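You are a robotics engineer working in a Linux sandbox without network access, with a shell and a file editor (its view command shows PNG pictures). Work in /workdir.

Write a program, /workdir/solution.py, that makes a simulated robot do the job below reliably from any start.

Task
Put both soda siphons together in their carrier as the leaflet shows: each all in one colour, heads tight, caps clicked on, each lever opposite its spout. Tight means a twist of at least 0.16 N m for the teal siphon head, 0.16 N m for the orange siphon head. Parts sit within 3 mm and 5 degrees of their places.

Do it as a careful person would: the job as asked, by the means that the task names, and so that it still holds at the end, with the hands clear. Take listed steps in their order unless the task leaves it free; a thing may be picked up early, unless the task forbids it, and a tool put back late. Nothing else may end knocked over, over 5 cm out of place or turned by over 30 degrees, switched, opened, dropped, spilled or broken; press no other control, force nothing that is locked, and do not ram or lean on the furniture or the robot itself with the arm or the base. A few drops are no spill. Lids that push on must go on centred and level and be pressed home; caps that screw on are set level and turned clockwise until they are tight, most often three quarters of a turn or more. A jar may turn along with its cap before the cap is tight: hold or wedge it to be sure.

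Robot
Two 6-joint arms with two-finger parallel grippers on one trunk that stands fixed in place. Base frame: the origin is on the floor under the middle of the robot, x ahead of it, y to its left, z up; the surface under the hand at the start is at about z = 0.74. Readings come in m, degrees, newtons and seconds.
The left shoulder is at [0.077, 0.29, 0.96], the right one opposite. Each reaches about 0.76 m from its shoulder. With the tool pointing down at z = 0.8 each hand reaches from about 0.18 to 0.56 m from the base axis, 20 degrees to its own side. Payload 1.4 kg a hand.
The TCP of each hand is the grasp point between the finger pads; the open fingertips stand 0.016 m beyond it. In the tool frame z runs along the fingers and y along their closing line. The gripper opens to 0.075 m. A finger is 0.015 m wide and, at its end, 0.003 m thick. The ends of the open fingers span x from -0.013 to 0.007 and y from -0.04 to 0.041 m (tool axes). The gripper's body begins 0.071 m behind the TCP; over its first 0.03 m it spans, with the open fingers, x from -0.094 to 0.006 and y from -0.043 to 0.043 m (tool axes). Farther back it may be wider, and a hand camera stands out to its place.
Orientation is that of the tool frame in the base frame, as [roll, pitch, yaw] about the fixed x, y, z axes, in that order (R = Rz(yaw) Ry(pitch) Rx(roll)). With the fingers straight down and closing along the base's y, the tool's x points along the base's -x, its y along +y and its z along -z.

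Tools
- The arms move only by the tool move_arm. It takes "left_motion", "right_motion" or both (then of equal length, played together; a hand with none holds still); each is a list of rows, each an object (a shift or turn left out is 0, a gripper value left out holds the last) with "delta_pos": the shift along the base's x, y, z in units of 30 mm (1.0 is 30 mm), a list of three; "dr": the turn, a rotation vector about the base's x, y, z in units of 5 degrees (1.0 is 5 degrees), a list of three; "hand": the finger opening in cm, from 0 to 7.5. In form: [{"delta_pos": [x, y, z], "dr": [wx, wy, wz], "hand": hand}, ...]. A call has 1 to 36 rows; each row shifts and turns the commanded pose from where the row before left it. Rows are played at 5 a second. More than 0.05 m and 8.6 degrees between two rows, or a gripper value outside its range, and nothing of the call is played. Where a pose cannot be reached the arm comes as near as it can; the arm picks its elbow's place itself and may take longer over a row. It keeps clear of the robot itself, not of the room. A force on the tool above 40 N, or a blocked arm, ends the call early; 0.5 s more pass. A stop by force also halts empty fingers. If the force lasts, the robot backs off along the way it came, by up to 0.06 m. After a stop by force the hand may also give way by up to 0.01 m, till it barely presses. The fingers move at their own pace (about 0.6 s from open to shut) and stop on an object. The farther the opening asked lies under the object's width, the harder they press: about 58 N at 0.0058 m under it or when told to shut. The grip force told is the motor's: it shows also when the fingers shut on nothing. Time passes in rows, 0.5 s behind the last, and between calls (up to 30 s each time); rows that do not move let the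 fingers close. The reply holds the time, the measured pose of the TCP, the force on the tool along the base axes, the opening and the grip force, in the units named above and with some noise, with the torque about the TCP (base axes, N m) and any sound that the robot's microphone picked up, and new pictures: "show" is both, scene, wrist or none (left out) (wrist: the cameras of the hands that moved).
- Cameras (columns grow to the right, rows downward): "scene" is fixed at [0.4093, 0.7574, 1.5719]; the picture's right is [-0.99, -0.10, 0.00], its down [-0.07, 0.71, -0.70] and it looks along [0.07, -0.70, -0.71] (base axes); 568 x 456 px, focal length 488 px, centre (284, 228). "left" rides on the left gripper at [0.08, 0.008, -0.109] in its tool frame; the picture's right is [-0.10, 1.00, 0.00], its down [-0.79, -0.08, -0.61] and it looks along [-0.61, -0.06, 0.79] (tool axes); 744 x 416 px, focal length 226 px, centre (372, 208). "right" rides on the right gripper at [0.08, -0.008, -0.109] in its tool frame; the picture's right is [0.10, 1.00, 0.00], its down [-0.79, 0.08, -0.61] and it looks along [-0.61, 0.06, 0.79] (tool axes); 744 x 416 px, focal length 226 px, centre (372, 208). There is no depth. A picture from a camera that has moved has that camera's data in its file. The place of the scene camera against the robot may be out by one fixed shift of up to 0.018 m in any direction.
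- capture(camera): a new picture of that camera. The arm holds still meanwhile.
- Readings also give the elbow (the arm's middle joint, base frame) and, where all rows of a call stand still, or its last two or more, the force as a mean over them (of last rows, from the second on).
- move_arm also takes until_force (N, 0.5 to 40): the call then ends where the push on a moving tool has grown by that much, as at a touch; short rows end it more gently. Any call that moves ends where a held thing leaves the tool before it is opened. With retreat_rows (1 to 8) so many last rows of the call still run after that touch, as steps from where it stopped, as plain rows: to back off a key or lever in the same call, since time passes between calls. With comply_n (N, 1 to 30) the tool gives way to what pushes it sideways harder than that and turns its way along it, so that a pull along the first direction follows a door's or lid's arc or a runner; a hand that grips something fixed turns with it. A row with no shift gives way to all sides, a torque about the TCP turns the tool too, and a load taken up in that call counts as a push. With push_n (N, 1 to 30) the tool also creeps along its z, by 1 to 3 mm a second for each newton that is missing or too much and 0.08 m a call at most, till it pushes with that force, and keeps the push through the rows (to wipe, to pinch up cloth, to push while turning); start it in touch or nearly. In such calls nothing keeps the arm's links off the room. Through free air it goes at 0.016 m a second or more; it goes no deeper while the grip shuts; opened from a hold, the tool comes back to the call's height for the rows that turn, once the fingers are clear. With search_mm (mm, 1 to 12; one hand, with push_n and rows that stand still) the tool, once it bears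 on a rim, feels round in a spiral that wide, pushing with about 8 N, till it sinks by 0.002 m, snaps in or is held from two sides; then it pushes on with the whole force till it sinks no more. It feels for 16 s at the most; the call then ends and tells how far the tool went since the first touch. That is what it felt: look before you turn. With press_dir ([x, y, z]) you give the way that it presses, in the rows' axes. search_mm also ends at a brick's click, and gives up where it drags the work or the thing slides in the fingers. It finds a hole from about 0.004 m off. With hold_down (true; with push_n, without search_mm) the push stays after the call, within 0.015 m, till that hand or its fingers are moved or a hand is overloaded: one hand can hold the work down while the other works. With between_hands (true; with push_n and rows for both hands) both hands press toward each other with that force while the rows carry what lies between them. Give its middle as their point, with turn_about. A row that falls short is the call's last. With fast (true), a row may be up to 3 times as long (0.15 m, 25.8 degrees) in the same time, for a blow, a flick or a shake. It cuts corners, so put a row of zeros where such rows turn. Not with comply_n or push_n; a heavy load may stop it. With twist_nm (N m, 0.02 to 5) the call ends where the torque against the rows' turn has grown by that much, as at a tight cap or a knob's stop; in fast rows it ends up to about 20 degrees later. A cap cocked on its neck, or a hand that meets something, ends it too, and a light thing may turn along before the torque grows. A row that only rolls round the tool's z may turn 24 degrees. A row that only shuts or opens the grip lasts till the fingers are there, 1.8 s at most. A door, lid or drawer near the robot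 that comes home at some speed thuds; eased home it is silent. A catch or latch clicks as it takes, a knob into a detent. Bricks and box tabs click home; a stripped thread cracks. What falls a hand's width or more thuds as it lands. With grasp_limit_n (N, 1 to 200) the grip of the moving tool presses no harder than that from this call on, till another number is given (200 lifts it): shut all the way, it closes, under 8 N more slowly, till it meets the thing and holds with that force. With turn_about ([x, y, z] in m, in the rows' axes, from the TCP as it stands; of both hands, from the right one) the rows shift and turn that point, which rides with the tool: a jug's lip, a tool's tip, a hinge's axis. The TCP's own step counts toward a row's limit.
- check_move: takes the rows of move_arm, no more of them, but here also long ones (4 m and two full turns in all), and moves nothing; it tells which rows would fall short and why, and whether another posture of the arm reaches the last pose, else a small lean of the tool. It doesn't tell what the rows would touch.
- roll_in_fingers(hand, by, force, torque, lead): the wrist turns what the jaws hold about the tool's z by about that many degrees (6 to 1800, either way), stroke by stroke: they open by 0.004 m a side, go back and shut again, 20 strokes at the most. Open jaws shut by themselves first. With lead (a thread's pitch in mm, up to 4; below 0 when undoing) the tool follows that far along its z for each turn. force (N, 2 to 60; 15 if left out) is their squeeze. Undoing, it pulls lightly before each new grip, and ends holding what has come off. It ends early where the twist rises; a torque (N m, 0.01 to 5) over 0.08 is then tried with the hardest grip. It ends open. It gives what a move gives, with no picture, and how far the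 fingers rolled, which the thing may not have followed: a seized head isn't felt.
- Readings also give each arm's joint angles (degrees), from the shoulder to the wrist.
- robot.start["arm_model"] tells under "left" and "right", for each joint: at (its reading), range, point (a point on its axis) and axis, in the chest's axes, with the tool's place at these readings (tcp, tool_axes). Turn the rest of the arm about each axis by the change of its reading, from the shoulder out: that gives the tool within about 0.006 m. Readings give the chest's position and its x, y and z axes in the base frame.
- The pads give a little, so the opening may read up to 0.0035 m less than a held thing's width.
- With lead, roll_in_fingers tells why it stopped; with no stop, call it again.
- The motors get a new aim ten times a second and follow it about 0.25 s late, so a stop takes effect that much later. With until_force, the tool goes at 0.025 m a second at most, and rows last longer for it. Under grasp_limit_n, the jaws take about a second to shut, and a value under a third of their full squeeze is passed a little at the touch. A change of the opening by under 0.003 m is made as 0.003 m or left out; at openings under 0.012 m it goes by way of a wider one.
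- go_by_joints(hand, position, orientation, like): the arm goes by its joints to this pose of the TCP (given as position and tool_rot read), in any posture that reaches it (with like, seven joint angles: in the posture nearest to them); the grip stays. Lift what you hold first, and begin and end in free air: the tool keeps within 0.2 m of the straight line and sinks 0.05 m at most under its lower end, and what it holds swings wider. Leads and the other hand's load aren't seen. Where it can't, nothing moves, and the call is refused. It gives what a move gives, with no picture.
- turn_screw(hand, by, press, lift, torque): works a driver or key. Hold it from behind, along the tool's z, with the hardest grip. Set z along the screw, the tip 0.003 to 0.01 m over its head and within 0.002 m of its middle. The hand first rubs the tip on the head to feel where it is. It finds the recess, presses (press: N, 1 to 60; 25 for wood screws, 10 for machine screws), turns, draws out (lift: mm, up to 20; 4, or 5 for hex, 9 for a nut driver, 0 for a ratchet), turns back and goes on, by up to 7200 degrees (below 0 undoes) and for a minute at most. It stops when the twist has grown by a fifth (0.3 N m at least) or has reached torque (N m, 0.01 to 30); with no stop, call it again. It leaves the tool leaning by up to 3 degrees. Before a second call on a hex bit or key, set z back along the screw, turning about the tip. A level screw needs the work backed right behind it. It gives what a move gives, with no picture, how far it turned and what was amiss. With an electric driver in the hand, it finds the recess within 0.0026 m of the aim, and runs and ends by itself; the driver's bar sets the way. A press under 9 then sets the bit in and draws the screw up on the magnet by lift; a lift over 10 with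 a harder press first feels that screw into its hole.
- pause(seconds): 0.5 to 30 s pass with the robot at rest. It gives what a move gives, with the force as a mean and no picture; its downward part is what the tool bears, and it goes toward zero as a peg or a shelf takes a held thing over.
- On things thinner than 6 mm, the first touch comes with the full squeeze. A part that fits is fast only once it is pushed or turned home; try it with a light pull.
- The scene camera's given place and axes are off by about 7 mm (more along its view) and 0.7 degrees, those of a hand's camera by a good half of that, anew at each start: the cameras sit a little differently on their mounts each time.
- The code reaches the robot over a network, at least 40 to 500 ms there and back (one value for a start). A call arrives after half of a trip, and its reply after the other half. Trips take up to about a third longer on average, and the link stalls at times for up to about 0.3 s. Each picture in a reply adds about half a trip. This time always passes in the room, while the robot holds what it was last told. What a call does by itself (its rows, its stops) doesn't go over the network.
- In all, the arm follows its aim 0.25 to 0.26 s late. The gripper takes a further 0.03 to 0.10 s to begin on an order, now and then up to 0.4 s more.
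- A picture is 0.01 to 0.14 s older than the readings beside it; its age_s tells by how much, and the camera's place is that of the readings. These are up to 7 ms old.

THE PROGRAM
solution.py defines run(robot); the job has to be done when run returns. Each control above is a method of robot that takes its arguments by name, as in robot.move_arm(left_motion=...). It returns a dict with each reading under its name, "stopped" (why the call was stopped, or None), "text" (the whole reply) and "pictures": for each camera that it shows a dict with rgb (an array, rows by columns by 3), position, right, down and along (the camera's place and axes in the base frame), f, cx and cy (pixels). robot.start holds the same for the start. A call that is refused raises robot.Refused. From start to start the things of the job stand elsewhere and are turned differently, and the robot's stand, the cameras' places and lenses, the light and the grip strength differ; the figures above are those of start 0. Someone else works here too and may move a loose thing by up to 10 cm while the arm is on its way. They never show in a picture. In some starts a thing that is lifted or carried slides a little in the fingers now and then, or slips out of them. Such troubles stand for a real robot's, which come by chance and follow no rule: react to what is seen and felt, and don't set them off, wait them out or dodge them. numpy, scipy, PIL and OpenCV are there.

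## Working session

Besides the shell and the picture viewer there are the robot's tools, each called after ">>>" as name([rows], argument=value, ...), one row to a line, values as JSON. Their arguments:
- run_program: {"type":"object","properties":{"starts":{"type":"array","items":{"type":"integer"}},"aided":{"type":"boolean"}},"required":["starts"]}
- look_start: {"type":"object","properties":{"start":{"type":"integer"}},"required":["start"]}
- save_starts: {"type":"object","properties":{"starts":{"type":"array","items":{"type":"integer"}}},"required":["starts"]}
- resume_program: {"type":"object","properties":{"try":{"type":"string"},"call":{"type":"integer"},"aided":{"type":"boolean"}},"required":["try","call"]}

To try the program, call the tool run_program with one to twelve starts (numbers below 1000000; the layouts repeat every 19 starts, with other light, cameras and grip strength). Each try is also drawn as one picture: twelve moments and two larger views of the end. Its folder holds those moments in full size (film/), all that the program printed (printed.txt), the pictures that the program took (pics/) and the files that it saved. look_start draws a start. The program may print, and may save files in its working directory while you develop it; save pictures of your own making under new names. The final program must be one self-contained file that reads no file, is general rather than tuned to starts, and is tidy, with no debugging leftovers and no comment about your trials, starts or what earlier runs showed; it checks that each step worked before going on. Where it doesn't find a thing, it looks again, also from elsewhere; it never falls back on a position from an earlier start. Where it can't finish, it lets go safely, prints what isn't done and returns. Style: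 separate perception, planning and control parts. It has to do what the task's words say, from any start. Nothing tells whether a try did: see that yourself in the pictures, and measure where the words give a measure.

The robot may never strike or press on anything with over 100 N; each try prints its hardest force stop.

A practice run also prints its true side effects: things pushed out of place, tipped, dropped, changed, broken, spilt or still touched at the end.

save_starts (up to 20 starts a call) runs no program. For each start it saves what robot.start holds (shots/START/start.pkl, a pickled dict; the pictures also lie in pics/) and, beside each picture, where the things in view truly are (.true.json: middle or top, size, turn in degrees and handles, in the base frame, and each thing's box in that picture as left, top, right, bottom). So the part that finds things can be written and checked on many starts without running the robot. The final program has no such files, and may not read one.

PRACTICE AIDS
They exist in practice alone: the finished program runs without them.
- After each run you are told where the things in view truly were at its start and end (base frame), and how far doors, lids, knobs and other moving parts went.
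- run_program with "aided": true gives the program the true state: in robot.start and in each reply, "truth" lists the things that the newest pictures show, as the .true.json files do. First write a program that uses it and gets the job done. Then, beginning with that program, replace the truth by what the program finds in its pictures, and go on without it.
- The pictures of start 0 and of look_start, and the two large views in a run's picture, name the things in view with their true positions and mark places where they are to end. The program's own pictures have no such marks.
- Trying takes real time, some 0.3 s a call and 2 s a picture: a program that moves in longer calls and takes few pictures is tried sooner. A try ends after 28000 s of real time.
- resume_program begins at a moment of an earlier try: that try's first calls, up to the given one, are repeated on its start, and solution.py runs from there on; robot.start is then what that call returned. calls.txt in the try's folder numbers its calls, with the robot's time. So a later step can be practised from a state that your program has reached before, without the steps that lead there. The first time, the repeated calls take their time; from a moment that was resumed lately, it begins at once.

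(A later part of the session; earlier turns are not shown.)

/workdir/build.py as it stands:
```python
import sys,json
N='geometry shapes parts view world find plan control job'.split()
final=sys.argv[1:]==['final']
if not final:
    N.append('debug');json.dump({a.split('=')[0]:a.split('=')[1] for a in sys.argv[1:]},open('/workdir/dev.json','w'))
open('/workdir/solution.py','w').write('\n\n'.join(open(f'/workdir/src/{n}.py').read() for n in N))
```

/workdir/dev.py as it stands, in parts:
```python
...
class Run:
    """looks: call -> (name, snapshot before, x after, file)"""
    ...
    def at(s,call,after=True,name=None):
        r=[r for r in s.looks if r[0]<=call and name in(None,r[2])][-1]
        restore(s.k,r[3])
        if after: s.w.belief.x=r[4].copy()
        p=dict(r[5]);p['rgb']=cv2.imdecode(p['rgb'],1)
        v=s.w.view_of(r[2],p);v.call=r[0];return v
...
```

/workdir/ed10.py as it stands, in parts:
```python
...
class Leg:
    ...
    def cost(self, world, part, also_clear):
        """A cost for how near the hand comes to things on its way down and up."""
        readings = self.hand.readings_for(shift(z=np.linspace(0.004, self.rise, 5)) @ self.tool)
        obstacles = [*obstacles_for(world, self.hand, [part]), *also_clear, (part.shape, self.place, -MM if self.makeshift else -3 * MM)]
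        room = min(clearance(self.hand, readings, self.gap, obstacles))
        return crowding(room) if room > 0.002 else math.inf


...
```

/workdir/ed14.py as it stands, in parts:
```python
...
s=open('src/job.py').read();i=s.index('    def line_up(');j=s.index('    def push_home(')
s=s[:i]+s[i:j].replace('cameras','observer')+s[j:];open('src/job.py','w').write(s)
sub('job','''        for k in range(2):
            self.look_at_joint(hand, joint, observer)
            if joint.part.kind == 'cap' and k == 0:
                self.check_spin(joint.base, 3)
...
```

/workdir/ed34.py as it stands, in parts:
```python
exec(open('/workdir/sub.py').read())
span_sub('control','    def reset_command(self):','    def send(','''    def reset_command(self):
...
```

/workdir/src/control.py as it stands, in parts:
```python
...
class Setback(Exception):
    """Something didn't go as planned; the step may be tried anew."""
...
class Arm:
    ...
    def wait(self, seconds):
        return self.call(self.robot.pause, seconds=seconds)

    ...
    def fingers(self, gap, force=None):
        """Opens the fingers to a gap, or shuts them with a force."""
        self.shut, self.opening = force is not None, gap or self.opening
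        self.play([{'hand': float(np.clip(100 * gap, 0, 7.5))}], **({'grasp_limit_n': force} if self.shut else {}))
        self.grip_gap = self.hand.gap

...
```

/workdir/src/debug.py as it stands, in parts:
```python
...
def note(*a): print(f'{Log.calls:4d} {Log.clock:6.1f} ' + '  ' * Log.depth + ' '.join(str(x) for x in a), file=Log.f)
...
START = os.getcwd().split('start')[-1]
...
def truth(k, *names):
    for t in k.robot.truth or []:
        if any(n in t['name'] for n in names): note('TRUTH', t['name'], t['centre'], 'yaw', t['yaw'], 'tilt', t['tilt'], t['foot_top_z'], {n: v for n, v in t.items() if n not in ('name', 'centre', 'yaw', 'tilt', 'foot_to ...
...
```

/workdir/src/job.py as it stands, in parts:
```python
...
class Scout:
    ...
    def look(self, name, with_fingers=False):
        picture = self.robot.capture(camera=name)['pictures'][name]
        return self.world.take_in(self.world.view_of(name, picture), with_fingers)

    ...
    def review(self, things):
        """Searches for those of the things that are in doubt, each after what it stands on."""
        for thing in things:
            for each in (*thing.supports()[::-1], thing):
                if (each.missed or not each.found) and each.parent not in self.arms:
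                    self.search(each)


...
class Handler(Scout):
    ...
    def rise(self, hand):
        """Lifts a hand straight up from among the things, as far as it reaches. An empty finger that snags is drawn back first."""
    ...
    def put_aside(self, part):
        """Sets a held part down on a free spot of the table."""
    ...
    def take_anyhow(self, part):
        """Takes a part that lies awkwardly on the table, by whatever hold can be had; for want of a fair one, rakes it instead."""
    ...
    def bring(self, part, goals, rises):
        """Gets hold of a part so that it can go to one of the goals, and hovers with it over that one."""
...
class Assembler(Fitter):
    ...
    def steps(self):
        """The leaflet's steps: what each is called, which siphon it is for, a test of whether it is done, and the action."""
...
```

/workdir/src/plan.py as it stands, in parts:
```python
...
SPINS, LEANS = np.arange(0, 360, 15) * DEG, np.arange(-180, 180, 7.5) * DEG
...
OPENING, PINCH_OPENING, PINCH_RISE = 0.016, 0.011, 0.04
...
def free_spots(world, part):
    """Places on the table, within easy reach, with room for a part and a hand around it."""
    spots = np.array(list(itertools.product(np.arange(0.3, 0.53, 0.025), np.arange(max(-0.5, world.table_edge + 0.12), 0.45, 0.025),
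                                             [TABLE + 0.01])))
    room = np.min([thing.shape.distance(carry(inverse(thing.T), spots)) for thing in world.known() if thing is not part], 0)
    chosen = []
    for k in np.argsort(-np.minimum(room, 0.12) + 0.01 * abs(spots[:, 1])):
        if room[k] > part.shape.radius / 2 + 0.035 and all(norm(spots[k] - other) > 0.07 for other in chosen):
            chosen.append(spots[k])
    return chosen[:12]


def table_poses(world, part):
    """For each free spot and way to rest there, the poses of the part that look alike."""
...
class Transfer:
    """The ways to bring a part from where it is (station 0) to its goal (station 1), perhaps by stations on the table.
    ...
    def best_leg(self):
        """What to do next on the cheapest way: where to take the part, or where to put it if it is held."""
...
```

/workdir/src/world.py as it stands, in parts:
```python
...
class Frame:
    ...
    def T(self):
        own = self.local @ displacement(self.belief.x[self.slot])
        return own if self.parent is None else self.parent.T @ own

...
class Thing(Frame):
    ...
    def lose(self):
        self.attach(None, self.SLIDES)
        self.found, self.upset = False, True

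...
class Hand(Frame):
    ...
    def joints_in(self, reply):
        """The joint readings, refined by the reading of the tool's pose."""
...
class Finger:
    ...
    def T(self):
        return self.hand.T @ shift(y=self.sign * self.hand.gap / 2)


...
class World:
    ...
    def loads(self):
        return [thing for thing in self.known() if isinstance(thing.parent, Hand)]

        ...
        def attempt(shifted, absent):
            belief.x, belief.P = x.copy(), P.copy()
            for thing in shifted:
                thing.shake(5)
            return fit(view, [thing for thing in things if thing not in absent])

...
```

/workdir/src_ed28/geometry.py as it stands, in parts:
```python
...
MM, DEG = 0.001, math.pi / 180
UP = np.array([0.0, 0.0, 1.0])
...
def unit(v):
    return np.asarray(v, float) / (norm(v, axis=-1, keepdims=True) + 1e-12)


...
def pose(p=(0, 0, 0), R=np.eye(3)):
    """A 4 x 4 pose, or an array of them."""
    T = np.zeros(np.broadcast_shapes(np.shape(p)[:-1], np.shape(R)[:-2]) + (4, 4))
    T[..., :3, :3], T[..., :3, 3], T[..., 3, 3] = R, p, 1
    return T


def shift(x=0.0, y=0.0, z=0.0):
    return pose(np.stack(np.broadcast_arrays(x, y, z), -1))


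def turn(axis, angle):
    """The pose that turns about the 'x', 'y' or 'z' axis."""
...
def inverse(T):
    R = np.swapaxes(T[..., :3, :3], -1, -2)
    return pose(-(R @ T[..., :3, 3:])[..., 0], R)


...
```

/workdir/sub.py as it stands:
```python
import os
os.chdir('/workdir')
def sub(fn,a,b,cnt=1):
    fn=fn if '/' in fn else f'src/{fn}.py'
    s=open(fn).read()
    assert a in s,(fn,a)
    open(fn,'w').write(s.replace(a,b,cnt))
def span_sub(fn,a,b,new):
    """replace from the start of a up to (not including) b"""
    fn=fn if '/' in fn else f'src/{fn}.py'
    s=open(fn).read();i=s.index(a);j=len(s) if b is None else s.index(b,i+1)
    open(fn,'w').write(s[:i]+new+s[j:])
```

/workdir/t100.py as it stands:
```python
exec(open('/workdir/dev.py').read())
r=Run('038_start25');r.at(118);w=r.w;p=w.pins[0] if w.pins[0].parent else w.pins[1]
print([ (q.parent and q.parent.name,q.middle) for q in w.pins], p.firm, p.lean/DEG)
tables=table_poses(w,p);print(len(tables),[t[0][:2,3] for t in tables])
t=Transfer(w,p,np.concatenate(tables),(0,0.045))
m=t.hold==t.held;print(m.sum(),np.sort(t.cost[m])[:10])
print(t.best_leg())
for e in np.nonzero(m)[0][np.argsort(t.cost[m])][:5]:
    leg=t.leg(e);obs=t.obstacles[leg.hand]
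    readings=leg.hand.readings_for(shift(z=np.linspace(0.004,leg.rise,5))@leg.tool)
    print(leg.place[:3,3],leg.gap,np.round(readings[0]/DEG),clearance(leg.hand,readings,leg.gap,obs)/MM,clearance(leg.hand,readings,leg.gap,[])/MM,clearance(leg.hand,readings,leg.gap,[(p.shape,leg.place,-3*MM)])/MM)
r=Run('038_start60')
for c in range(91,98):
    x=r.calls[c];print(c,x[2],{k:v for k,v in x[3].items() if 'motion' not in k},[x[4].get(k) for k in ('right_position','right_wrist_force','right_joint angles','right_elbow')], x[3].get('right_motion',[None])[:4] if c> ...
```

```bash
cd /workdir && cat > ed35.py <<'EOF'
exec(open('/workdir/sub.py').read())
sub('plan','''    """Places on the table, within easy reach, with room for a part and a hand around it."""''',
'''    """Places on the table with room for a part and a hand around it; as far as may be, some for each hand and some for both."""''')
sub('plan','''    return chosen[:12]
''','''    lanes = list(np.digitize([spot[1] for spot in chosen], (-0.12, 0.12)))
    return [chosen[k] for k in sorted(range(len(chosen)), key=lambda k: lanes[:k].count(lanes[k]))[:12]]
''')
EOF
python3 ed35.py && python3 t100.py 2>&1 | head -10 | cut -c1-300
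cat > e17.py <<'EOF'
def script(k):
    """parts let fall beside a bottle's neck, then found, taken and put aside"""
    k.attempt(k.survey,False);w=k.world;ok=True;rng=np.random.default_rng(int(START))
    def move(part):
        def action():
            k.review([part]);truth(k,part.kind);note('AT',part.middle,part.T[:3,2])
            for _ in range(4):
                if part.parent not in k.arms: k.take_anyhow(part)
            if part.parent not in k.arms: raise Setback('not taken')
            k.put_aside(part);truth(k,part.kind);note('NOW',part.middle,part.T[:3,2])
        return action
    for st in k.steps()[:2]:
        ok=any(k.attempt(st.action,i>0 or not ok) for i in range(3))
    n=int(START)%3
    for part in [(w.seals[0],w.pins[0],w.caps[0]),(w.pins[1],w.seals[1],w.heads[0]),(w.caps[1],w.seals[0],w.pins[0])][n]:
        b=w.bottles[rng.integers(2)];inward=unit((w.carrier.T[:3,3]-b.T[:3,3])*(1,1,0))
        off=turn('z',rng.uniform(-70,70)*DEG)[:3,:3]@inward*rng.uniform(0.04,0.06)
        def drop():
            k.review([part])
            hand=k.bring(part,lambda:pose(b.T[:3,3]+off+0.17*UP)@turn('z',SPINS),lambda:(0.045,0.01))
            k.arms[hand].fingers(hand.gap+OPENING);part.lose();k.arms[hand].wait(1.5);k.rise(hand);k.look('scene');note('DROPPED',part.name);truth(k,part.kind)
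        ok=any(k.attempt(drop,i>0 or not ok) for i in range(2))
        ok=any(k.attempt(move(part),i>0 or not ok) for i in range(3))
        print(part.name,'recovered' if ok else 'LOST')
EOF
python3 build.py script=e17.py cap=1900
```

```text
[('right hand', array([ 0.45, -0.33,  0.8 ])), (None, array([ 0.35, -0.17,  0.76]))] True 3.7119933145193946
12 [array([0.48, 0.15]), array([ 0.3 , -0.05]), array([ 0.5 , -0.45]), array([0.53, 0.2 ]), array([0.48, 0.08]), array([ 0.38, -0.47]), array([0.43, 0.2 ]), array([0.38, 0.  ]), array([ 0.3 , -0.45]), array([0.35, 0.23]), array([ 0.38, -0.07]), array([ 0.3 , -0.12])]
114 [0. 0. 0. 0. 0. 0. 0. 0. 0. 0.]
<__main__.Leg object at 0x7fe8bd0e7ac0>
[ 0.38 -0.07  0.74] 0.04 [42. 44. 92. 44.  0. 63.] [25.07 29.   31.19 34.99 35.43] [25.17 34.71 34.97 35.21 35.43] [14.8  15.83 21.87 30.28 35.43]
[ 0.3  -0.05  0.74] 0.04 [ 54.  36. 106.  38.   0.  66.] [25.17 31.51 31.51 31.51 31.51] [25.17 31.51 31.51 31.51 31.51] [14.8  15.83 21.87 30.28 31.51]
[0.38 0.   0.74] 0.04 [50. 52. 76. 51. -0. 70.] [25.17 32.16 32.82 33.06 33.27] [25.17 32.57 32.82 33.06 33.27] [14.8  15.83 21.87 30.28 33.27]
[ 0.38 -0.47  0.74] 0.04 [-24.  42.  94.  44.   0.  39.] [25.17 32.5  34.74 33.99 34.06] [25.17 34.95 35.2  35.44 35.66] [14.8  15.83 21.87 30.28 35.66]
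[ 0.3  -0.12  0.74] 0.04 [ 45.  28. 119.  33.   0.  60.] [25.17 35.42 38.   38.21 38.39] [25.17 35.42 38.   38.21 38.39] [14.8  15.83 21.87 30.28 38.39]
91 move_arm {} [[0.7076, -0.1675, 0.7845], [4.7, 0.9, -0.4], [8.0, 70.6, 0.0, 50.9, 9.0, 78.0, 8.6], [0.326, -0.2629, 1.048]] 
```

>>> run_program(starts=[19,20,21,23,24,25,26,28,29,31,33,35], aided=true)

```text
start 19: the program ran to its end; ended at 607 s after 311 calls; force stops 0; side effects: none; picture: runs/039_start19/film.png
truly, at the start (base frame, m): teal siphon bottle middle [0.461, 0.403, 0.817], turned -59.0 degrees; rubber neck seal middle [0.484, 0.303, 0.747], turned 65.0 degrees; dip tube middle [0.479, -0.183, 0.819], turned -115.0 degrees; brass valve pin middle [0.449, 0.036, 0.756], turned 96.0 degrees; orange siphon bottle middle [0.564, 0.221, 0.817], turned 79.0 degrees; rubber neck seal middle [0.41, 0.047, 0.747], turned 91.0 degrees; dip tube middle [0.452, -0.241, 0.819], turned -115.0 degrees; brass valve pin middle [0.545, -0.345, 0.756], turned 4.0 degrees; teal siphon head middle [0.625, -0.257, 0.756], turned 91.0 degrees; teal lever cap middle [0.635, -0.171, 0.754], turned 176.0 degrees; orange siphon head middle [0.687, -0.354, 0.756], turned 22.0 degrees; orange lever cap middle [0.454, -0.34, 0.754], turned 94.0 degrees; siphon carrier middle [0.55, 0.02, 0.762], turned -90.0 degrees; tube stand middle [0.466, -0.212, 0.769], turned -115.0 degrees
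truly, at the end (base frame, m): teal siphon bottle middle [0.549, 0.083, 0.829], turned -105.0 degrees; rubber neck seal middle [0.528, 0.28, 0.747], turned 16.0 degrees; dip tube middle [0.479, -0.183, 0.819], turned -115.0 degrees; brass valve pin middle [0.464, 0.285, 0.747], turned 90.0 degrees; orange siphon bottle middle [0.551, -0.042, 0.829], turned 49.0 degrees; rubber neck seal middle [0.41, 0.047, 0.747], turned 91.0 degrees; dip tube middle [0.452, -0.241, 0.819], turned -115.0 degrees; brass valve pin middle [0.399, -0.49, 0.747], turned -42.0 degrees; teal siphon head middle [0.697, -0.073, 0.758], turned -94.0 degrees; teal lever cap middle [0.635, -0.171, 0.754], turned 176.0 degrees; orange siphon head middle [0.687, -0.354, 0.756], turned 22.0 degrees; orange lever cap middle [0.454, -0.34, 0.754], turned 94.0 degrees; siphon carrier middle [0.55, 0.02, 0.762], turned -90.0 degrees; soda siphon leaflet middle [0.845, -0.022, 0.873], turned -110.0 degrees; tube stand middle [0.466, -0.212, 0.769], turned -115.0 degrees
brass pin recovered
Setback: the red seal isn't where it was
red seal recovered
Setback: the teal head isn't where it was
Setback: the teal head isn't where it was
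Setback: the teal head isn't where it was
teal head LOST
action: 311 calls, 607 s, real 889 s, cpu 112 s, 386 MB

start 20: the program ran to its end; ended at 592 s after 321 calls; force stops 0; side effects: none; picture: runs/039_start20/film.png
truly, at the start (base frame, m): teal siphon bottle middle [0.526, 0.494, 0.817], turned 115.0 degrees; rubber neck seal middle [0.458, 0.333, 0.747], turned -131.0 degrees; dip tube middle [0.599, -0.089, 0.819], turned -98.0 degrees; brass valve pin middle [0.387, -0.023, 0.756], turned -84.0 degrees; orange siphon bottle middle [0.337, 0.138, 0.817], turned -58.0 degrees; rubber neck seal middle [0.405, 0.263, 0.747], turned 148.0 degrees; dip tube middle [0.59, -0.153, 0.819], turned -98.0 degrees; brass valve pin middle [0.498, 0.24, 0.756], turned -63.0 degrees; teal siphon head middle [0.481, 0.023, 0.756], turned 12.0 degrees; teal lever cap middle [0.482, 0.118, 0.754], turned -131.0 degrees; orange siphon head middle [0.283, -0.196, 0.756], turned -145.0 degrees; orange lever cap middle [0.413, -0.092, 0.754], turned 161.0 degrees; siphon carrier middle [0.6, 0.17, 0.762], turned -90.0 degrees
truly, at the end (base frame, m): teal siphon bottle middle [0.599, 0.233, 0.829], turned 99.0 degrees; dip tube middle [0.621, 0.191, 0.789], turned -80.0 degrees; brass valve pin middle [0.387, -0.023, 0.756], turned -84.0 degrees; orange siphon bottle middle [0.601, 0.109, 0.829], turned -44.0 degrees; rubber neck seal middle [0.405, 0.263, 0.747], turned 148.0 degrees; dip tube middle [0.59, -0.153, 0.819], turned -98.0 degrees; brass valve pin middle [0.478, -0.111, 0.756], turned -107.0 degrees; teal siphon head middle [0.481, 0.023, 0.756], turned 12.0 degrees; teal lever cap middle [0.482, 0.118, 0.754], turned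 -131.0 degrees; orange siphon head middle [0.283, -0.196, 0.756], turned -145.0 degrees; orange lever cap middle [0.336, 0.426, 0.754], turned 107.0 degrees; tube stand middle [0.594, -0.121, 0.769], turned -98.0 degrees; siphon carrier middle [0.6, 0.17, 0.762], turned -90.0 degrees
Setback: the orange cap is nowhere to be seen
Setback: the orange cap is nowhere to be seen
orange cap recovered
Setback: the fingers missed the red seal
Setback: the white tube isn't where it was
Setback: the white tube isn't where it was
red seal LOST
brass pin recovered
action: 321 calls, 592 s, real 911 s, cpu 118 s, 399 MB

start 21: the program ran to its end; ended at 564 s after 315 calls; force stops 0; side effects: soda tube0 is still touched; picture: runs/039_start21/film.png
truly, at the start (base frame, m): teal siphon bottle middle [0.41, 0.137, 0.817], turned 29.0 degrees; rubber neck seal middle [0.279, -0.048, 0.747], turned 179.0 degrees; dip tube middle [0.438, -0.241, 0.819], turned -94.0 degrees; brass valve pin middle [0.566, -0.286, 0.756], turned -85.0 degrees; orange siphon bottle middle [0.628, 0.259, 0.817], turned 171.0 degrees; rubber neck seal middle [0.255, 0.195, 0.747], turned -103.0 degrees; dip tube middle [0.433, -0.305, 0.819], turned -94.0 degrees; brass valve pin middle [0.611, -0.312, 0.756], turned -25.0 degrees; teal siphon head middle [0.438, -0.394, 0.756], turned 9.0 degrees; teal lever cap middle [0.336, -0.254, 0.754], turned 14.0 degrees; orange siphon head middle [0.301, -0.406, 0.756], turned -91.0 degrees; orange lever cap middle [0.469, -0.488, 0.754], turned -168.0 degrees; tube stand middle [0.435, -0.273, 0.769], turned -94.0 degrees; siphon carrier middle [0.55, -0.08, 0.762], turned -90.0 degrees
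truly, at the end (base frame, m): teal siphon bottle middle [0.551, -0.017, 0.829], turned 2.0 degrees; rubber neck seal middle [0.523, 0.224, 0.747], turned 160.0 degrees; dip tube middle [0.333, -0.451, 0.998], turned -133.0 degrees; brass valve pin middle [0.325, -0.006, 0.756], turned -67.0 degrees; orange siphon bottle middle [0.552, -0.142, 0.829], turned 127.0 degrees; dip tube middle [0.433, -0.305, 0.819], turned -94.0 degrees; brass valve pin middle [0.611, -0.312, 0.756], turned -25.0 degrees; teal siphon head middle [0.438, -0.394, 0.756], turned 9.0 degrees; teal lever cap middle [0.483, 0.395, 0.754], turned -96.0 degrees; orange siphon head middle [0.301, -0.406, 0.756], turned -91.0 degrees; orange lever cap middle [0.469, -0.488, 0.754], turned -168.0 degrees; tube stand middle [0.435, -0.273, 0.769], turned -94.0 degrees
red seal recovered
brass pin recovered
Setback: there is nowhere to put the white tube down
teal cap recovered
action: 315 calls, 564 s, real 895 s, cpu 102 s, 388 MB

start 23: the program ran to its end; ended at 916 s after 478 calls; force stops 0; side effects: soda tube1 is still touched; picture: runs/039_start23/film.png
truly, at the start (base frame, m): teal siphon bottle middle [0.426, 0.13, 0.817], turned 154.0 degrees; rubber neck seal middle [0.472, 0.248, 0.747], turned -75.0 degrees; dip tube middle [0.468, -0.203, 0.819], turned -81.0 degrees; brass valve pin middle [0.284, -0.326, 0.756], turned -143.0 degrees; orange siphon bottle middle [0.597, 0.193, 0.817], turned -86.0 degrees; rubber neck seal middle [0.403, -0.125, 0.747], turned 164.0 degrees; dip tube middle [0.478, -0.266, 0.819], turned -81.0 degrees; brass valve pin middle [0.321, -0.104, 0.756], turned 125.0 degrees; teal siphon head middle [0.281, -0.191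, 0.756], turned -138.0 degrees; teal lever cap middle [0.411, -0.016, 0.754], turned -11.0 degrees; orange siphon head middle [0.506, -0.535, 0.756], turned -70.0 degrees; orange lever cap middle [0.577, -0.334, 0.754], turned -132.0 degrees; tube stand middle [0.473, -0.235, 0.769], turned -81.0 degrees; siphon carrier middle [0.55, -0.03, 0.762], turned -90.0 degrees
truly, at the end (base frame, m): teal siphon bottle middle [0.55, 0.032, 0.829], turned 158.0 degrees; rubber neck seal middle [0.472, 0.248, 0.747], turned -75.0 degrees; dip tube middle [0.368, 0.275, 0.746], turned -39.0 degrees; brass valve pin middle [0.557, -0.022, 0.792], turned -22.0 degrees; orange siphon bottle middle [0.551, -0.093, 0.829], turned -119.0 degrees; rubber neck seal middle [0.322, 0.103, 0.747], turned 41.0 degrees; dip tube middle [0.32, -0.445, 1.003], turned -119.0 degrees; brass valve pin middle [0.321, -0.104, 0.756], turned 125.0 degrees; teal siphon head middle [0.281, -0.191, 0.756], turned -138.0 degrees; teal lever cap middle [0.411, -0.016, 0.754], turned -11.0 degrees; orange siphon head middle [0.506, -0.535, 0.756], turned -70.0 degrees; orange lever cap middle [0.399, 0.413, 0.754], turned 151.0 degrees; tube stand middle [0.473, -0.235, 0.769], turned -81.0 degrees
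Setback: the orange cap isn't where it was
Setback: stopped in row 28 (left hand): the held thing left the tool; the commanded pose is now the measured one
orange cap recovered
Setback: stopped in row 6 (left hand): the held thing left the tool; the commanded pose is now the measured one
Setback: the red seal isn't where it was
red seal recovered
Setback: the brass pin is nowhere to be seen
Setback: the brass pin is nowhere to be seen
Setback: the brass pin is nowhere to be seen
brass pin LOST
action: 478 calls, 916 s, real 1375 s, cpu 173 s, 401 MB

start 24: the program ran to its end; ended at 589 s after 346 calls; force stops 0; side effects: none; picture: runs/039_start24/film.png
truly, at the start (base frame, m): teal siphon bottle middle [0.321, 0.178, 0.817], turned 81.0 degrees; rubber neck seal middle [0.62, 0.263, 0.747], turned -106.0 degrees; dip tube middle [0.486, -0.11, 0.819], turned -90.0 degrees; brass valve pin middle [0.51, 0.122, 0.756], turned -146.0 degrees; orange siphon bottle middle [0.499, 0.335, 0.817], turned -110.0 degrees; rubber neck seal middle [0.493, 0.244, 0.747], turned 115.0 degrees; dip tube middle [0.486, -0.174, 0.819], turned -90.0 degrees; brass valve pin middle [0.525, -0.266, 0.756], turned -128.0 degrees; teal siphon head middle [0.384, -0.197, 0.756], turned 138.0 degrees; teal lever cap middle [0.644, -0.152, 0.754], turned -108.0 degrees; orange siphon head middle [0.468, -0.327, 0.756], turned -176.0 degrees; orange lever cap middle [0.471, 0.037, 0.754], turned 43.0 degrees; tube stand middle [0.486, -0.142, 0.769], turned -90.0 degrees; siphon carrier middle [0.6, 0.07, 0.762], turned -90.0 degrees
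truly, at the end (base frame, m): teal siphon bottle middle [0.6, 0.13, 0.829], turned 126.0 degrees; rubber neck seal middle [0.62, 0.263, 0.747], turned -106.0 degrees; dip tube middle [0.486, -0.11, 0.819], turned -90.0 degrees; brass valve pin middle [0.479, 0.114, 0.747], turned -151.0 degrees; orange siphon bottle middle [0.601, 0.007, 0.829], turned -139.0 degrees; dip tube middle [0.486, -0.174, 0.819], turned -90.0 degrees; brass valve pin middle [0.399, 0.107, 0.747], turned 110.0 degrees; teal siphon head middle [0.384, -0.197, 0.756], turned 138.0 degrees; teal lever cap middle [0.289, -0.051, 0.754], turned -151.0 degrees; orange siphon head middle [0.468, -0.327, 0.756], turned -176.0 degrees; orange lever cap middle [0.471, 0.037, 0.754], turned 43.0 degrees; tube stand middle [0.486, -0.142, 0.769], turned -90.0 degrees; siphon carrier middle [0.6, 0.07, 0.762], turned -90.0 degrees
red seal recovered
Setback: the brass pin isn't where it was
brass pin recovered
teal cap recovered
action: 346 calls, 589 s, real 910 s, cpu 102 s, 393 MB

start 25: the program ran to its end; ended at 618 s after 280 calls; force stops 0; side effects: none; picture: runs/039_start25/film.png
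truly, at the start (base frame, m): teal siphon bottle middle [0.504, 0.135, 0.817], turned 48.0 degrees; rubber neck seal middle [0.331, 0.07, 0.747], turned -35.0 degrees; dip tube middle [0.389, -0.304, 0.819], turned -94.0 degrees; brass valve pin middle [0.355, -0.167, 0.756], turned 117.0 degrees; orange siphon bottle middle [0.279, 0.155, 0.817], turned 113.0 degrees; rubber neck seal middle [0.413, -0.18, 0.747], turned 92.0 degrees; dip tube middle [0.385, -0.368, 0.819], turned -94.0 degrees; brass valve pin middle [0.464, -0.329, 0.756], turned 170.0 degrees; teal siphon head middle [0.281, -0.544, 0.756], turned 134.0 degrees; teal lever cap middle [0.533, -0.309, 0.754], turned -82.0 degrees; orange siphon head middle [0.477, -0.559, 0.756], turned 17.0 degrees; orange lever cap middle [0.624, -0.395, 0.754], turned 172.0 degrees; tube stand middle [0.387, -0.336, 0.769], turned -94.0 degrees; siphon carrier middle [0.5, -0.13, 0.762], turned -90.0 degrees
truly, at the end (base frame, m): teal siphon bottle middle [0.501, -0.068, 0.829], turned 33.0 degrees; rubber neck seal middle [0.331, 0.07, 0.747], turned -35.0 degrees; dip tube middle [0.389, -0.304, 0.819], turned -94.0 degrees; brass valve pin middle [0.517, -0.453, 0.747], turned 75.0 degrees; orange siphon bottle middle [0.501, -0.192, 0.829], turned 52.0 degrees; rubber neck seal middle [0.338, -0.177, 0.747], turned 144.0 degrees; dip tube middle [0.385, -0.368, 0.819], turned -94.0 degrees; brass valve pin middle [0.464, -0.329, 0.756], turned 170.0 degrees; teal siphon head middle [0.376, 0.015, 0.756], turned -60.0 degrees; teal lever cap middle [0.533, -0.309, 0.754], turned -82.0 degrees; orange siphon head middle [0.477, -0.559, 0.756], turned 17.0 degrees; orange lever cap middle [0.624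, -0.395, 0.754], turned 172.0 degrees; siphon carrier middle [0.5, -0.13, 0.762], turned -90.0 degrees; tube stand middle [0.387, -0.336, 0.769], turned -94.0 degrees; soda siphon leaflet middle [0.76, -0.099, 0.873], turned -70.0 degrees; yellow sauce pot middle [0.372, 0.752, 0.761], turned -90.0 degrees
brass pin recovered
red seal recovered
teal head recovered
action: 280 calls, 617 s, real 840 s, cpu 75 s, 377 MB

start 26: the program ran to its end; ended at 760 s after 348 calls; force stops 0; side effects: none; picture: runs/039_start26/film.png
truly, at the start (base frame, m): teal siphon bottle middle [0.661, 0.285, 0.817], turned 161.0 degrees; rubber neck seal middle [0.42, 0.181, 0.747], turned 4.0 degrees; dip tube middle [0.453, -0.297, 0.819], turned -79.0 degrees; brass valve pin middle [0.397, -0.212, 0.756], turned -176.0 degrees; orange siphon bottle middle [0.377, 0.267, 0.817], turned 59.0 degrees; rubber neck seal middle [0.469, 0.107, 0.747], turned 71.0 degrees; dip tube middle [0.465, -0.36, 0.819], turned -79.0 degrees; brass valve pin middle [0.513, 0.159, 0.756], turned -99.0 degrees; teal siphon head middle [0.399, -0.451, 0.756], turned 67.0 degrees; teal lever cap middle [0.639, -0.373, 0.754], turned -109.0 degrees; orange siphon head middle [0.287, -0.202, 0.756], turned 140.0 degrees; orange lever cap middle [0.639, -0.464, 0.754], turned 30.0 degrees; siphon carrier middle [0.55, -0.08, 0.762], turned -90.0 degrees; tube stand middle [0.459, -0.328, 0.769], turned -79.0 degrees
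truly, at the end (base frame, m): teal siphon bottle middle [0.55, -0.018, 0.829], turned 131.0 degrees; rubber neck seal middle [0.42, 0.181, 0.747], turned 4.0 degrees; dip tube middle [0.249, -0.415, 0.746], turned -114.0 degrees; brass valve pin middle [0.397, -0.212, 0.756], turned -176.0 degrees; orange siphon bottle middle [0.549, -0.142, 0.829], turned 14.0 degrees; rubber neck seal middle [0.395, 0.078, 0.747], turned 15.0 degrees; dip tube middle [0.465, -0.36, 0.819], turned -79.0 degrees; brass valve pin middle [0.555, -0.082, 0.792], turned -104.0 degrees; teal siphon head middle [0.399, -0.451, 0.756], turned 67.0 degrees; teal lever cap middle [0.639, -0.373, 0.754], turned -109.0 degrees; orange siphon head middle [0.287, -0.202, 0.756], turned 140.0 degrees; orange lever cap middle [0.324, -0.011, 0.754], turned -170.0 degrees; tube stand middle [0.459, -0.328, 0.769], turned -79.0 degrees
orange cap recovered
Setback: there is nowhere to put the white tube down
red seal recovered
Setback: the brass pin is nowhere to be seen
Setback: the brass pin is nowhere to be seen
Setback: the brass pin is nowhere to be seen
brass pin LOST
action: 348 calls, 760 s, real 1019 s, cpu 92 s, 393 MB

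start 28: the program ran to its end; ended at 925 s after 451 calls; force stops 0; side effects: none; picture: runs/039_start28/film.png
truly, at the start (base frame, m): teal siphon bottle middle [0.367, 0.195, 0.817], turned 176.0 degrees; rubber neck seal middle [0.499, 0.161, 0.747], turned -10.0 degrees; dip tube middle [0.494, -0.119, 0.819], turned -92.0 degrees; brass valve pin middle [0.487, 0.043, 0.756], turned 86.0 degrees; orange siphon bottle middle [0.61, 0.331, 0.817], turned -28.0 degrees; rubber neck seal middle [0.386, 0.413, 0.747], turned -69.0 degrees; dip tube middle [0.492, -0.183, 0.819], turned -92.0 degrees; brass valve pin middle [0.562, -0.145, 0.756], turned -77.0 degrees; teal siphon head middle [0.614, -0.263, 0.756], turned -165.0 degrees; teal lever cap middle [0.434, -0.04, 0.754], turned -70.0 degrees; orange siphon head middle [0.55, -0.38, 0.756], turned -56.0 degrees; orange lever cap middle [0.319, -0.149, 0.754], turned 114.0 degrees; siphon carrier middle [0.6, 0.07, 0.762], turned -90.0 degrees; tube stand middle [0.493, -0.151, 0.769], turned -92.0 degrees
truly, at the end (base frame, m): teal siphon bottle middle [0.599, 0.132, 0.829], turned 176.0 degrees; rubber neck seal middle [0.499, 0.161, 0.747], turned -10.0 degrees; dip tube middle [0.494, -0.119, 0.819], turned -92.0 degrees; brass valve pin middle [0.474, 0.075, 0.747], turned 69.0 degrees; orange siphon bottle middle [0.601, 0.009, 0.829], turned -57.0 degrees; dip tube middle [0.492, -0.183, 0.819], turned -92.0 degrees; teal siphon head middle [0.323, 0.153, 0.756], turned 0.0 degrees; teal lever cap middle [0.434, -0.04, 0.754], turned -70.0 degrees; orange siphon head middle [0.55, -0.38, 0.756], turned -56.0 degrees; orange lever cap middle [0.319, -0.149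, 0.754], turned 114.0 degrees; siphon carrier middle [0.6, 0.07, 0.762], turned -90.0 degrees; tube stand middle [0.493, -0.151, 0.769], turned -92.0 degrees
Setback: the brass pin isn't where it was
Setback: the brass pin isn't where it was
Setback: the brass pin isn't where it was
brass pin LOST
Setback: the red seal is nowhere to be seen
Setback: the red seal is nowhere to be seen
Setback: the red seal is nowhere to be seen
red seal LOST
teal head recovered
action: 451 calls, 925 s, real 1195 s, cpu 119 s, 385 MB

start 29: the program ran to its end; ended at 1267 s after 548 calls; force stops 0; side effects: none; picture: runs/039_start29/film.png
truly, at the start (base frame, m): teal siphon bottle middle [0.422, 0.138, 0.817], turned 77.0 degrees; rubber neck seal middle [0.582, 0.268, 0.747], turned -115.0 degrees; dip tube middle [0.534, -0.316, 0.819], turned -93.0 degrees; brass valve pin middle [0.459, -0.034, 0.756], turned 42.0 degrees; orange siphon bottle middle [0.565, 0.139, 0.817], turned 4.0 degrees; rubber neck seal middle [0.452, 0.219, 0.747], turned -75.0 degrees; dip tube middle [0.531, -0.38, 0.819], turned -93.0 degrees; brass valve pin middle [0.436, -0.163, 0.756], turned 53.0 degrees; teal siphon head middle [0.765, -0.343, 0.756], turned -57.0 degrees; teal lever cap middle [0.451, -0.105, 0.754], turned -73.0 degrees; orange siphon head middle [0.405, -0.252, 0.756], turned 29.0 degrees; orange lever cap middle [0.483, -0.489, 0.754], turned 5.0 degrees; tube stand middle [0.532, -0.348, 0.769], turned -93.0 degrees; siphon carrier middle [0.6, -0.08, 0.762], turned -90.0 degrees
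truly, at the end (base frame, m): teal siphon bottle middle [0.601, -0.017, 0.829], turned 62.0 degrees; rubber neck seal middle [0.321, 0.316, 0.747], turned 60.0 degrees; brass valve pin middle [0.553, -0.069, 0.801], turned 2.0 degrees; orange siphon bottle middle [0.599, -0.143, 0.829], turned -29.0 degrees; rubber neck seal middle [0.452, 0.219, 0.747], turned -75.0 degrees; brass valve pin middle [0.436, -0.163, 0.756], turned 53.0 degrees; teal siphon head middle [0.765, -0.343, 0.756], turned -57.0 degrees; teal lever cap middle [0.451, -0.105, 0.754], turned -73.0 degrees; orange siphon head middle [0.405, -0.252, 0.756], turned 29.0 degrees; orange lever cap middle [0.421, -0.517, 0.754], turned -2.0 degrees; tube stand middle [0.532, -0.348, 0.769], turned -93.0 degrees
orange cap recovered
Setback: the red seal isn't where it was
red seal recovered
Setback: the brass pin isn't where it was
Setback: the fingers missed the brass pin
Setback: the brass pin is nowhere to be seen
brass pin LOST
action: 548 calls, 1267 s, real 1657 s, cpu 141 s, 397 MB

start 31: the program ran to its end; ended at 844 s after 463 calls; force stops 0; side effects: none; picture: runs/039_start31/film.png
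truly, at the start (base frame, m): teal siphon bottle middle [0.486, 0.554, 0.817], turned -39.0 degrees; rubber neck seal middle [0.561, 0.254, 0.747], turned -50.0 degrees; dip tube middle [0.506, -0.145, 0.819], turned -111.0 degrees; brass valve pin middle [0.37, -0.001, 0.756], turned 61.0 degrees; orange siphon bottle middle [0.362, 0.144, 0.817], turned -17.0 degrees; rubber neck seal middle [0.305, 0.028, 0.747], turned 114.0 degrees; dip tube middle [0.482, -0.205, 0.819], turned -111.0 degrees; brass valve pin middle [0.44, 0.241, 0.756], turned -8.0 degrees; teal siphon head middle [0.676, -0.139, 0.756], turned -5.0 degrees; teal lever cap middle [0.477, -0.345, 0.754], turned 38.0 degrees; orange siphon head middle [0.715, -0.311, 0.756], turned 60.0 degrees; orange lever cap middle [0.478, 0.01, 0.754], turned 9.0 degrees; siphon carrier middle [0.6, 0.07, 0.762], turned -90.0 degrees; tube stand middle [0.494, -0.175, 0.769], turned -111.0 degrees
truly, at the end (base frame, m): teal siphon bottle middle [0.6, 0.132, 0.829], turned 179.0 degrees; rubber neck seal middle [0.561, 0.254, 0.747], turned -50.0 degrees; dip tube middle [0.461, 0.168, 0.746], turned -121.0 degrees; brass valve pin middle [0.712, 0.009, 0.747], turned 152.0 degrees; orange siphon bottle middle [0.6, 0.007, 0.829], turned -47.0 degrees; rubber neck seal middle [0.471, 0.388, 0.747], turned -167.0 degrees; dip tube middle [0.301, 0.287, 0.746], turned -89.0 degrees; brass valve pin middle [0.435, 0.252, 0.747], turned 19.0 degrees; teal siphon head middle [0.754, 0.033, 0.756], turned -172.0 degrees; teal lever cap middle [0.477, -0.345, 0.754], turned 38.0 degrees; orange siphon head middle [0.715, -0.311, 0.756], turned 60.0 degrees; orange lever cap middle [0.478, 0.01, 0.754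], turned 9.0 degrees; tube stand middle [0.494, -0.175, 0.769], turned -111.0 degrees; siphon carrier middle [0.6, 0.07, 0.762], turned -90.0 degrees; soda siphon leaflet middle [0.916, 0.155, 0.873], turned -103.0 degrees
Setback: stopped in row 4 (left hand): the held thing left the tool; the commanded pose is now the measured one
Setback: the brass pin is nowhere to be seen
Setback: the brass pin is nowhere to be seen
Setback: the brass pin is nowhere to be seen
brass pin LOST
Setback: the white tube isn't where it was
red seal recovered
Setback: the fingers missed the teal head
Setback: there is nowhere to put the white tube down
Setback: there is nowhere to put the white tube down
Setback: there is nowhere to put the white tube down
teal head LOST
action: 463 calls, 844 s, real 1226 s, cpu 142 s, 399 MB

start 33: the program ran to its end; ended at 726 s after 406 calls; force stops 1, the hardest at 40 N; side effects: none; picture: runs/039_start33/film.png
truly, at the start (base frame, m): teal siphon bottle middle [0.387, 0.267, 0.817], turned -144.0 degrees; rubber neck seal middle [0.512, 0.048, 0.747], turned -26.0 degrees; dip tube middle [0.515, -0.305, 0.819], turned -77.0 degrees; brass valve pin middle [0.395, -0.373, 0.756], turned -103.0 degrees; orange siphon bottle middle [0.703, 0.208, 0.817], turned -178.0 degrees; rubber neck seal middle [0.352, 0.084, 0.747], turned 3.0 degrees; dip tube middle [0.529, -0.368, 0.819], turned -77.0 degrees; brass valve pin middle [0.449, -0.056, 0.756], turned 130.0 degrees; teal siphon head middle [0.417, -0.607, 0.756], turned -110.0 degrees; teal lever cap middle [0.474, -0.223, 0.754], turned -171.0 degrees; orange siphon head middle [0.318, -0.309, 0.756], turned -139.0 degrees; orange lever cap middle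 [0.761, -0.51, 0.754], turned -36.0 degrees; tube stand middle [0.522, -0.336, 0.769], turned -77.0 degrees; siphon carrier middle [0.6, -0.13, 0.762], turned -90.0 degrees
truly, at the end (base frame, m): teal siphon bottle middle [0.601, -0.069, 0.829], turned 172.0 degrees; rubber neck seal middle [0.514, 0.132, 0.747], turned -44.0 degrees; dip tube middle [0.515, -0.305, 0.819], turned -77.0 degrees; brass valve pin middle [0.395, -0.373, 0.756], turned -103.0 degrees; orange siphon bottle middle [0.601, -0.192, 0.829], turned 150.0 degrees; rubber neck seal middle [0.352, 0.084, 0.747], turned 3.0 degrees; dip tube middle [0.29, -0.492, 0.746], turned 120.0 degrees; brass valve pin middle [0.318, -0.069, 0.756], turned 118.0 degrees; teal siphon head middle [0.417, -0.607, 0.756], turned -110.0 degrees; teal lever cap middle [0.29, 0.243, 0.754], turned 10.0 degrees; orange siphon head middle [0.318, -0.309, 0.756], turned -139.0 degrees; orange lever cap middle [0.761, -0.51, 0.754], turned -36.0 degrees; purple flavour sign middle [0.315, 0.755, 0.766], turned -90.0 degrees; red flavour sign middle [0.265, 0.755, 0.766], turned -90.0 degrees
Setback: stopped in row 2 (left hand): the force on the tool passed its limit at 40 N (the readings are from after the stop); the commanded pose is now the measured one
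red seal recovered
Setback: the brass pin isn't where it was
brass pin recovered
teal cap recovered
action: 406 calls, 726 s, real 1059 s, cpu 107 s, 397 MB

start 35: the program ran to its end; ended at 731 s after 371 calls; force stops 0; side effects: soda tube0 is still touched; picture: runs/039_start35/film.png
truly, at the start (base frame, m): teal siphon bottle middle [0.509, 0.421, 0.817], turned 168.0 degrees; rubber neck seal middle [0.551, 0.192, 0.747], turned -74.0 degrees; dip tube middle [0.516, -0.208, 0.819], turned -76.0 degrees; brass valve pin middle [0.312, -0.162, 0.756], turned 95.0 degrees; orange siphon bottle middle [0.401, 0.183, 0.817], turned 56.0 degrees; rubber neck seal middle [0.426, 0.068, 0.747], turned -18.0 degrees; dip tube middle [0.532, -0.27, 0.819], turned -76.0 degrees; brass valve pin middle [0.395, -0.117, 0.756], turned 134.0 degrees; teal siphon head middle [0.305, -0.381, 0.756], turned -130.0 degrees; teal lever cap middle [0.385, -0.031, 0.754], turned 104.0 degrees; orange siphon head middle [0.634, -0.335, 0.756], turned 5.0 degrees; orange lever cap middle [0.64, -0.166, 0.754], turned 19.0 degrees; siphon carrier middle [0.6, 0.02, 0.762], turned -90.0 degrees; tube stand middle [0.524, -0.239, 0.769], turned -76.0 degrees
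truly, at the end (base frame, m): teal siphon bottle middle [0.6, 0.082, 0.829], turned 138.0 degrees; rubber neck seal middle [0.81, -0.041, 0.751], turned -108.0 degrees; dip tube middle [0.3, -0.439, 1.002], turned -122.0 degrees; brass valve pin middle [0.557, 0.052, 0.792], turned 43.0 degrees; orange siphon bottle middle [0.6, -0.042, 0.829], turned 42.0 degrees; dip tube middle [0.532, -0.27, 0.819], turned -76.0 degrees; orange siphon head middle [0.634, -0.335, 0.756], turned 5.0 degrees; tube stand middle [0.524, -0.239, 0.769], turned -76.0 degrees
orange cap recovered
Setback: no hand can get at the white tube
Setback: no hand can get at the white tube
Setback: no hand can get at the white tube
red seal LOST
Setback: the brass pin is nowhere to be seen
Setback: the brass pin is nowhere to be seen
Setback: the brass pin is nowhere to be seen
brass pin LOST
action: 371 calls, 731 s, real 1168 s, cpu 239 s, 383 MB
```

```bash
cd /workdir && grep -n "SETBACK\|DROPPED\|STEP" runs/039_start21/log.txt runs/039_start26/log.txt runs/039_start31/log.txt | cut -c1-150 | grep -v "STEP action\|STEP drop\|STEP fit\|STEP survey"; cat > t101.py <<'EOF'
exec(open('/workdir/dev.py').read())
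import re
for name in ('039_start21','039_start26','039_start31'):
    r=Run(name);c=[int(l.split()[0]) for l in open(f'runs/{name}/log.txt') if 'nowhere to put' in l][0]
    r.at(c);w=r.w;p=w.loads()[0];h=p.parent
    for c2 in range(c,0,-1):
        if r.calls[c2][2]!='capture': h.reading=h.joints_in(r.calls[c2][4]);break
    print(name,c,h.name,p.name,p.middle,p.T[:3,2],'tool in part',(inverse(p.T)@h.T)[:3,2:].T,(inverse(p.T)@h.T)[:3,1],np.round(h.reading/DEG))
    tables=table_poses(w,p);print(len(tables),[s[:2] for s in free_spots(w,p)])
    for drop in (0,0.008,0.02):
        t=Transfer(w,p,shift(z=drop)@np.concatenate(tables),(0,0.045))
        m=t.hold==t.held;print(m.sum(),np.sort(t.cost[m])[:5],t.best_leg())
EOF
python3 t101.py
```

```text
runs/039_start21/log.txt:185: 118  205.4   DROPPED red seal
runs/039_start21/log.txt:267: 187  327.8   DROPPED brass pin
runs/039_start21/log.txt:348: 241  423.4   DROPPED teal cap
runs/039_start21/log.txt:454: 283  508.6         SETBACK there is nowhere to put the white tube down
runs/039_start26/log.txt:196: 123  245.7   DROPPED orange cap
runs/039_start26/log.txt:290: 179  363.1   DROPPED red seal
runs/039_start26/log.txt:399: 217  454.7         SETBACK there is nowhere to put the white tube down
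runs/039_start26/log.txt:449: 259  547.5   DROPPED brass pin
runs/039_start26/log.txt:513: 292  628.6     SETBACK the brass pin is nowhere to be seen
runs/039_start26/log.txt:568: 321  698.3     SETBACK the brass pin is nowhere to be seen
runs/039_start26/log.txt:620: 348  760.1     SETBACK the brass pin is nowhere to be seen
runs/039_start31/log.txt:213: 149  234.7   DROPPED brass pin
runs/039_start31/log.txt:356: 222  383.3         SETBACK the brass pin is nowhere to be seen
runs/039_start31/log.txt:408: 249  435.5     SETBACK the brass pin is nowhere to be seen
runs/039_start31/log.txt:459: 275  489.5     SETBACK the brass pin is nowhere to be seen
runs/039_start31/log.txt:477: 293  521.6   DROPPED red seal
runs/039_start31/log.txt:535: 311  571.3       SETBACK the white tube isn't where it was
runs/039_start31/log.txt:578: 362  651.2     SETBACK the fingers missed the teal head
runs/039_start31/log.txt:640: 392  701.2   DROPPED teal head
runs/039_start31/log.txt:789: 461  822.0         SETBACK there is nowhere to put the white tube down
runs/039_start31/log.txt:798: 462  833.9         SETBACK there is nowhere to put the white tube down
runs/039_start31/log.txt:807: 463  843.8         SETBACK there is nowhere to put the white tube down
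039_start21 283 right hand white tube [ 0.5  -0.09  0.91] [-0.15 -0.04  0.99] tool in part [[ 0.09 -0.36 -0.93]
 [-0.    0.01  0.15]] [ 0.97  0.26 -0.  ] [ 28.  22.  80.  44.  -7. -14.]
144 [array([0.38, 0.3 ]), array([ 0.3 , -0.15]), array([ 0.4, -0.1]), array([0.33, 0.35]), array([ 0.3 , -0.22]), array([0.3, 0.1]), array([0.43, 0.35]), array([0.4 , 0.05]), array([ 0.38, -0.5 ]), array([0.38, 0.4 ]), array([ 0.43, -0.02]), array([0.5, 0.4])]
307 [0.63 0.67 0.82 0.83 0.89] None
305 [0.64 0.67 0.82 0.83 0.89] None
306 [0.67 0.67 0.82 0.83 0.9 ] None
039_start26 217 right hand white tube [ 0.52 -0.1   0.91] [-0.14 -0.07  0.99] tool in part [[ 0.14  0.51 -0.85]
 [-0.   -0.01  0.15]] [-0.97  0.26 -0.  ] [22. 20. 88. 31.  6.  8.]
144 [array([0.3, 0.3]), array([ 0.53, -0.47]), array([ 0.4, -0.1]), array([0.53, 0.33]), array([ 0.3 , -0.35]), array([0.4 , 0.08]), array([0.38, 0.35]), array([0.45, 0.35]), array([0.3 , 0.38]), array([0.5, 0.4]), array([0.43, 0.43]), array([0.35, 0.43])]
217 [0.49 0.54 0.65 0.7  0.76] None
221 [0.49 0.54 0.65 0.7  0.76] None
225 [0.49 0.54 0.65 0.7  0.76] None
039_start31 461 left hand white tube [0.34 0.29 0.72] [0.41 0.06 0.91] tool in part [[-0.19 -0.44 -0.88]
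 [ 0.    0.01  0.16]] [ 0.86 -0.51  0.06] [ -2.  27. 114.  36.   0.   4.]
144 [array([ 0.3 , -0.01]), array([ 0.35, -0.13]), array([0.33, 0.14]), array([0.33, 0.07]), array([ 0.3 , -0.18]), array([0.3 , 0.44]), array([ 0.3 , -0.08]), array([ 0.3 , -0.26]), array([0.4 , 0.14]), array([ 0.3 , -0.33]), array([ 0.38, -0.06]), array([0.35, 0.39])]
357 [0.69 0.71 0.74 0.76 0.76] None
354 [0.69 0.71 0.76 0.76 0.78] None
352 [0.69 0.71 0.76 0.76 0.78] None
```

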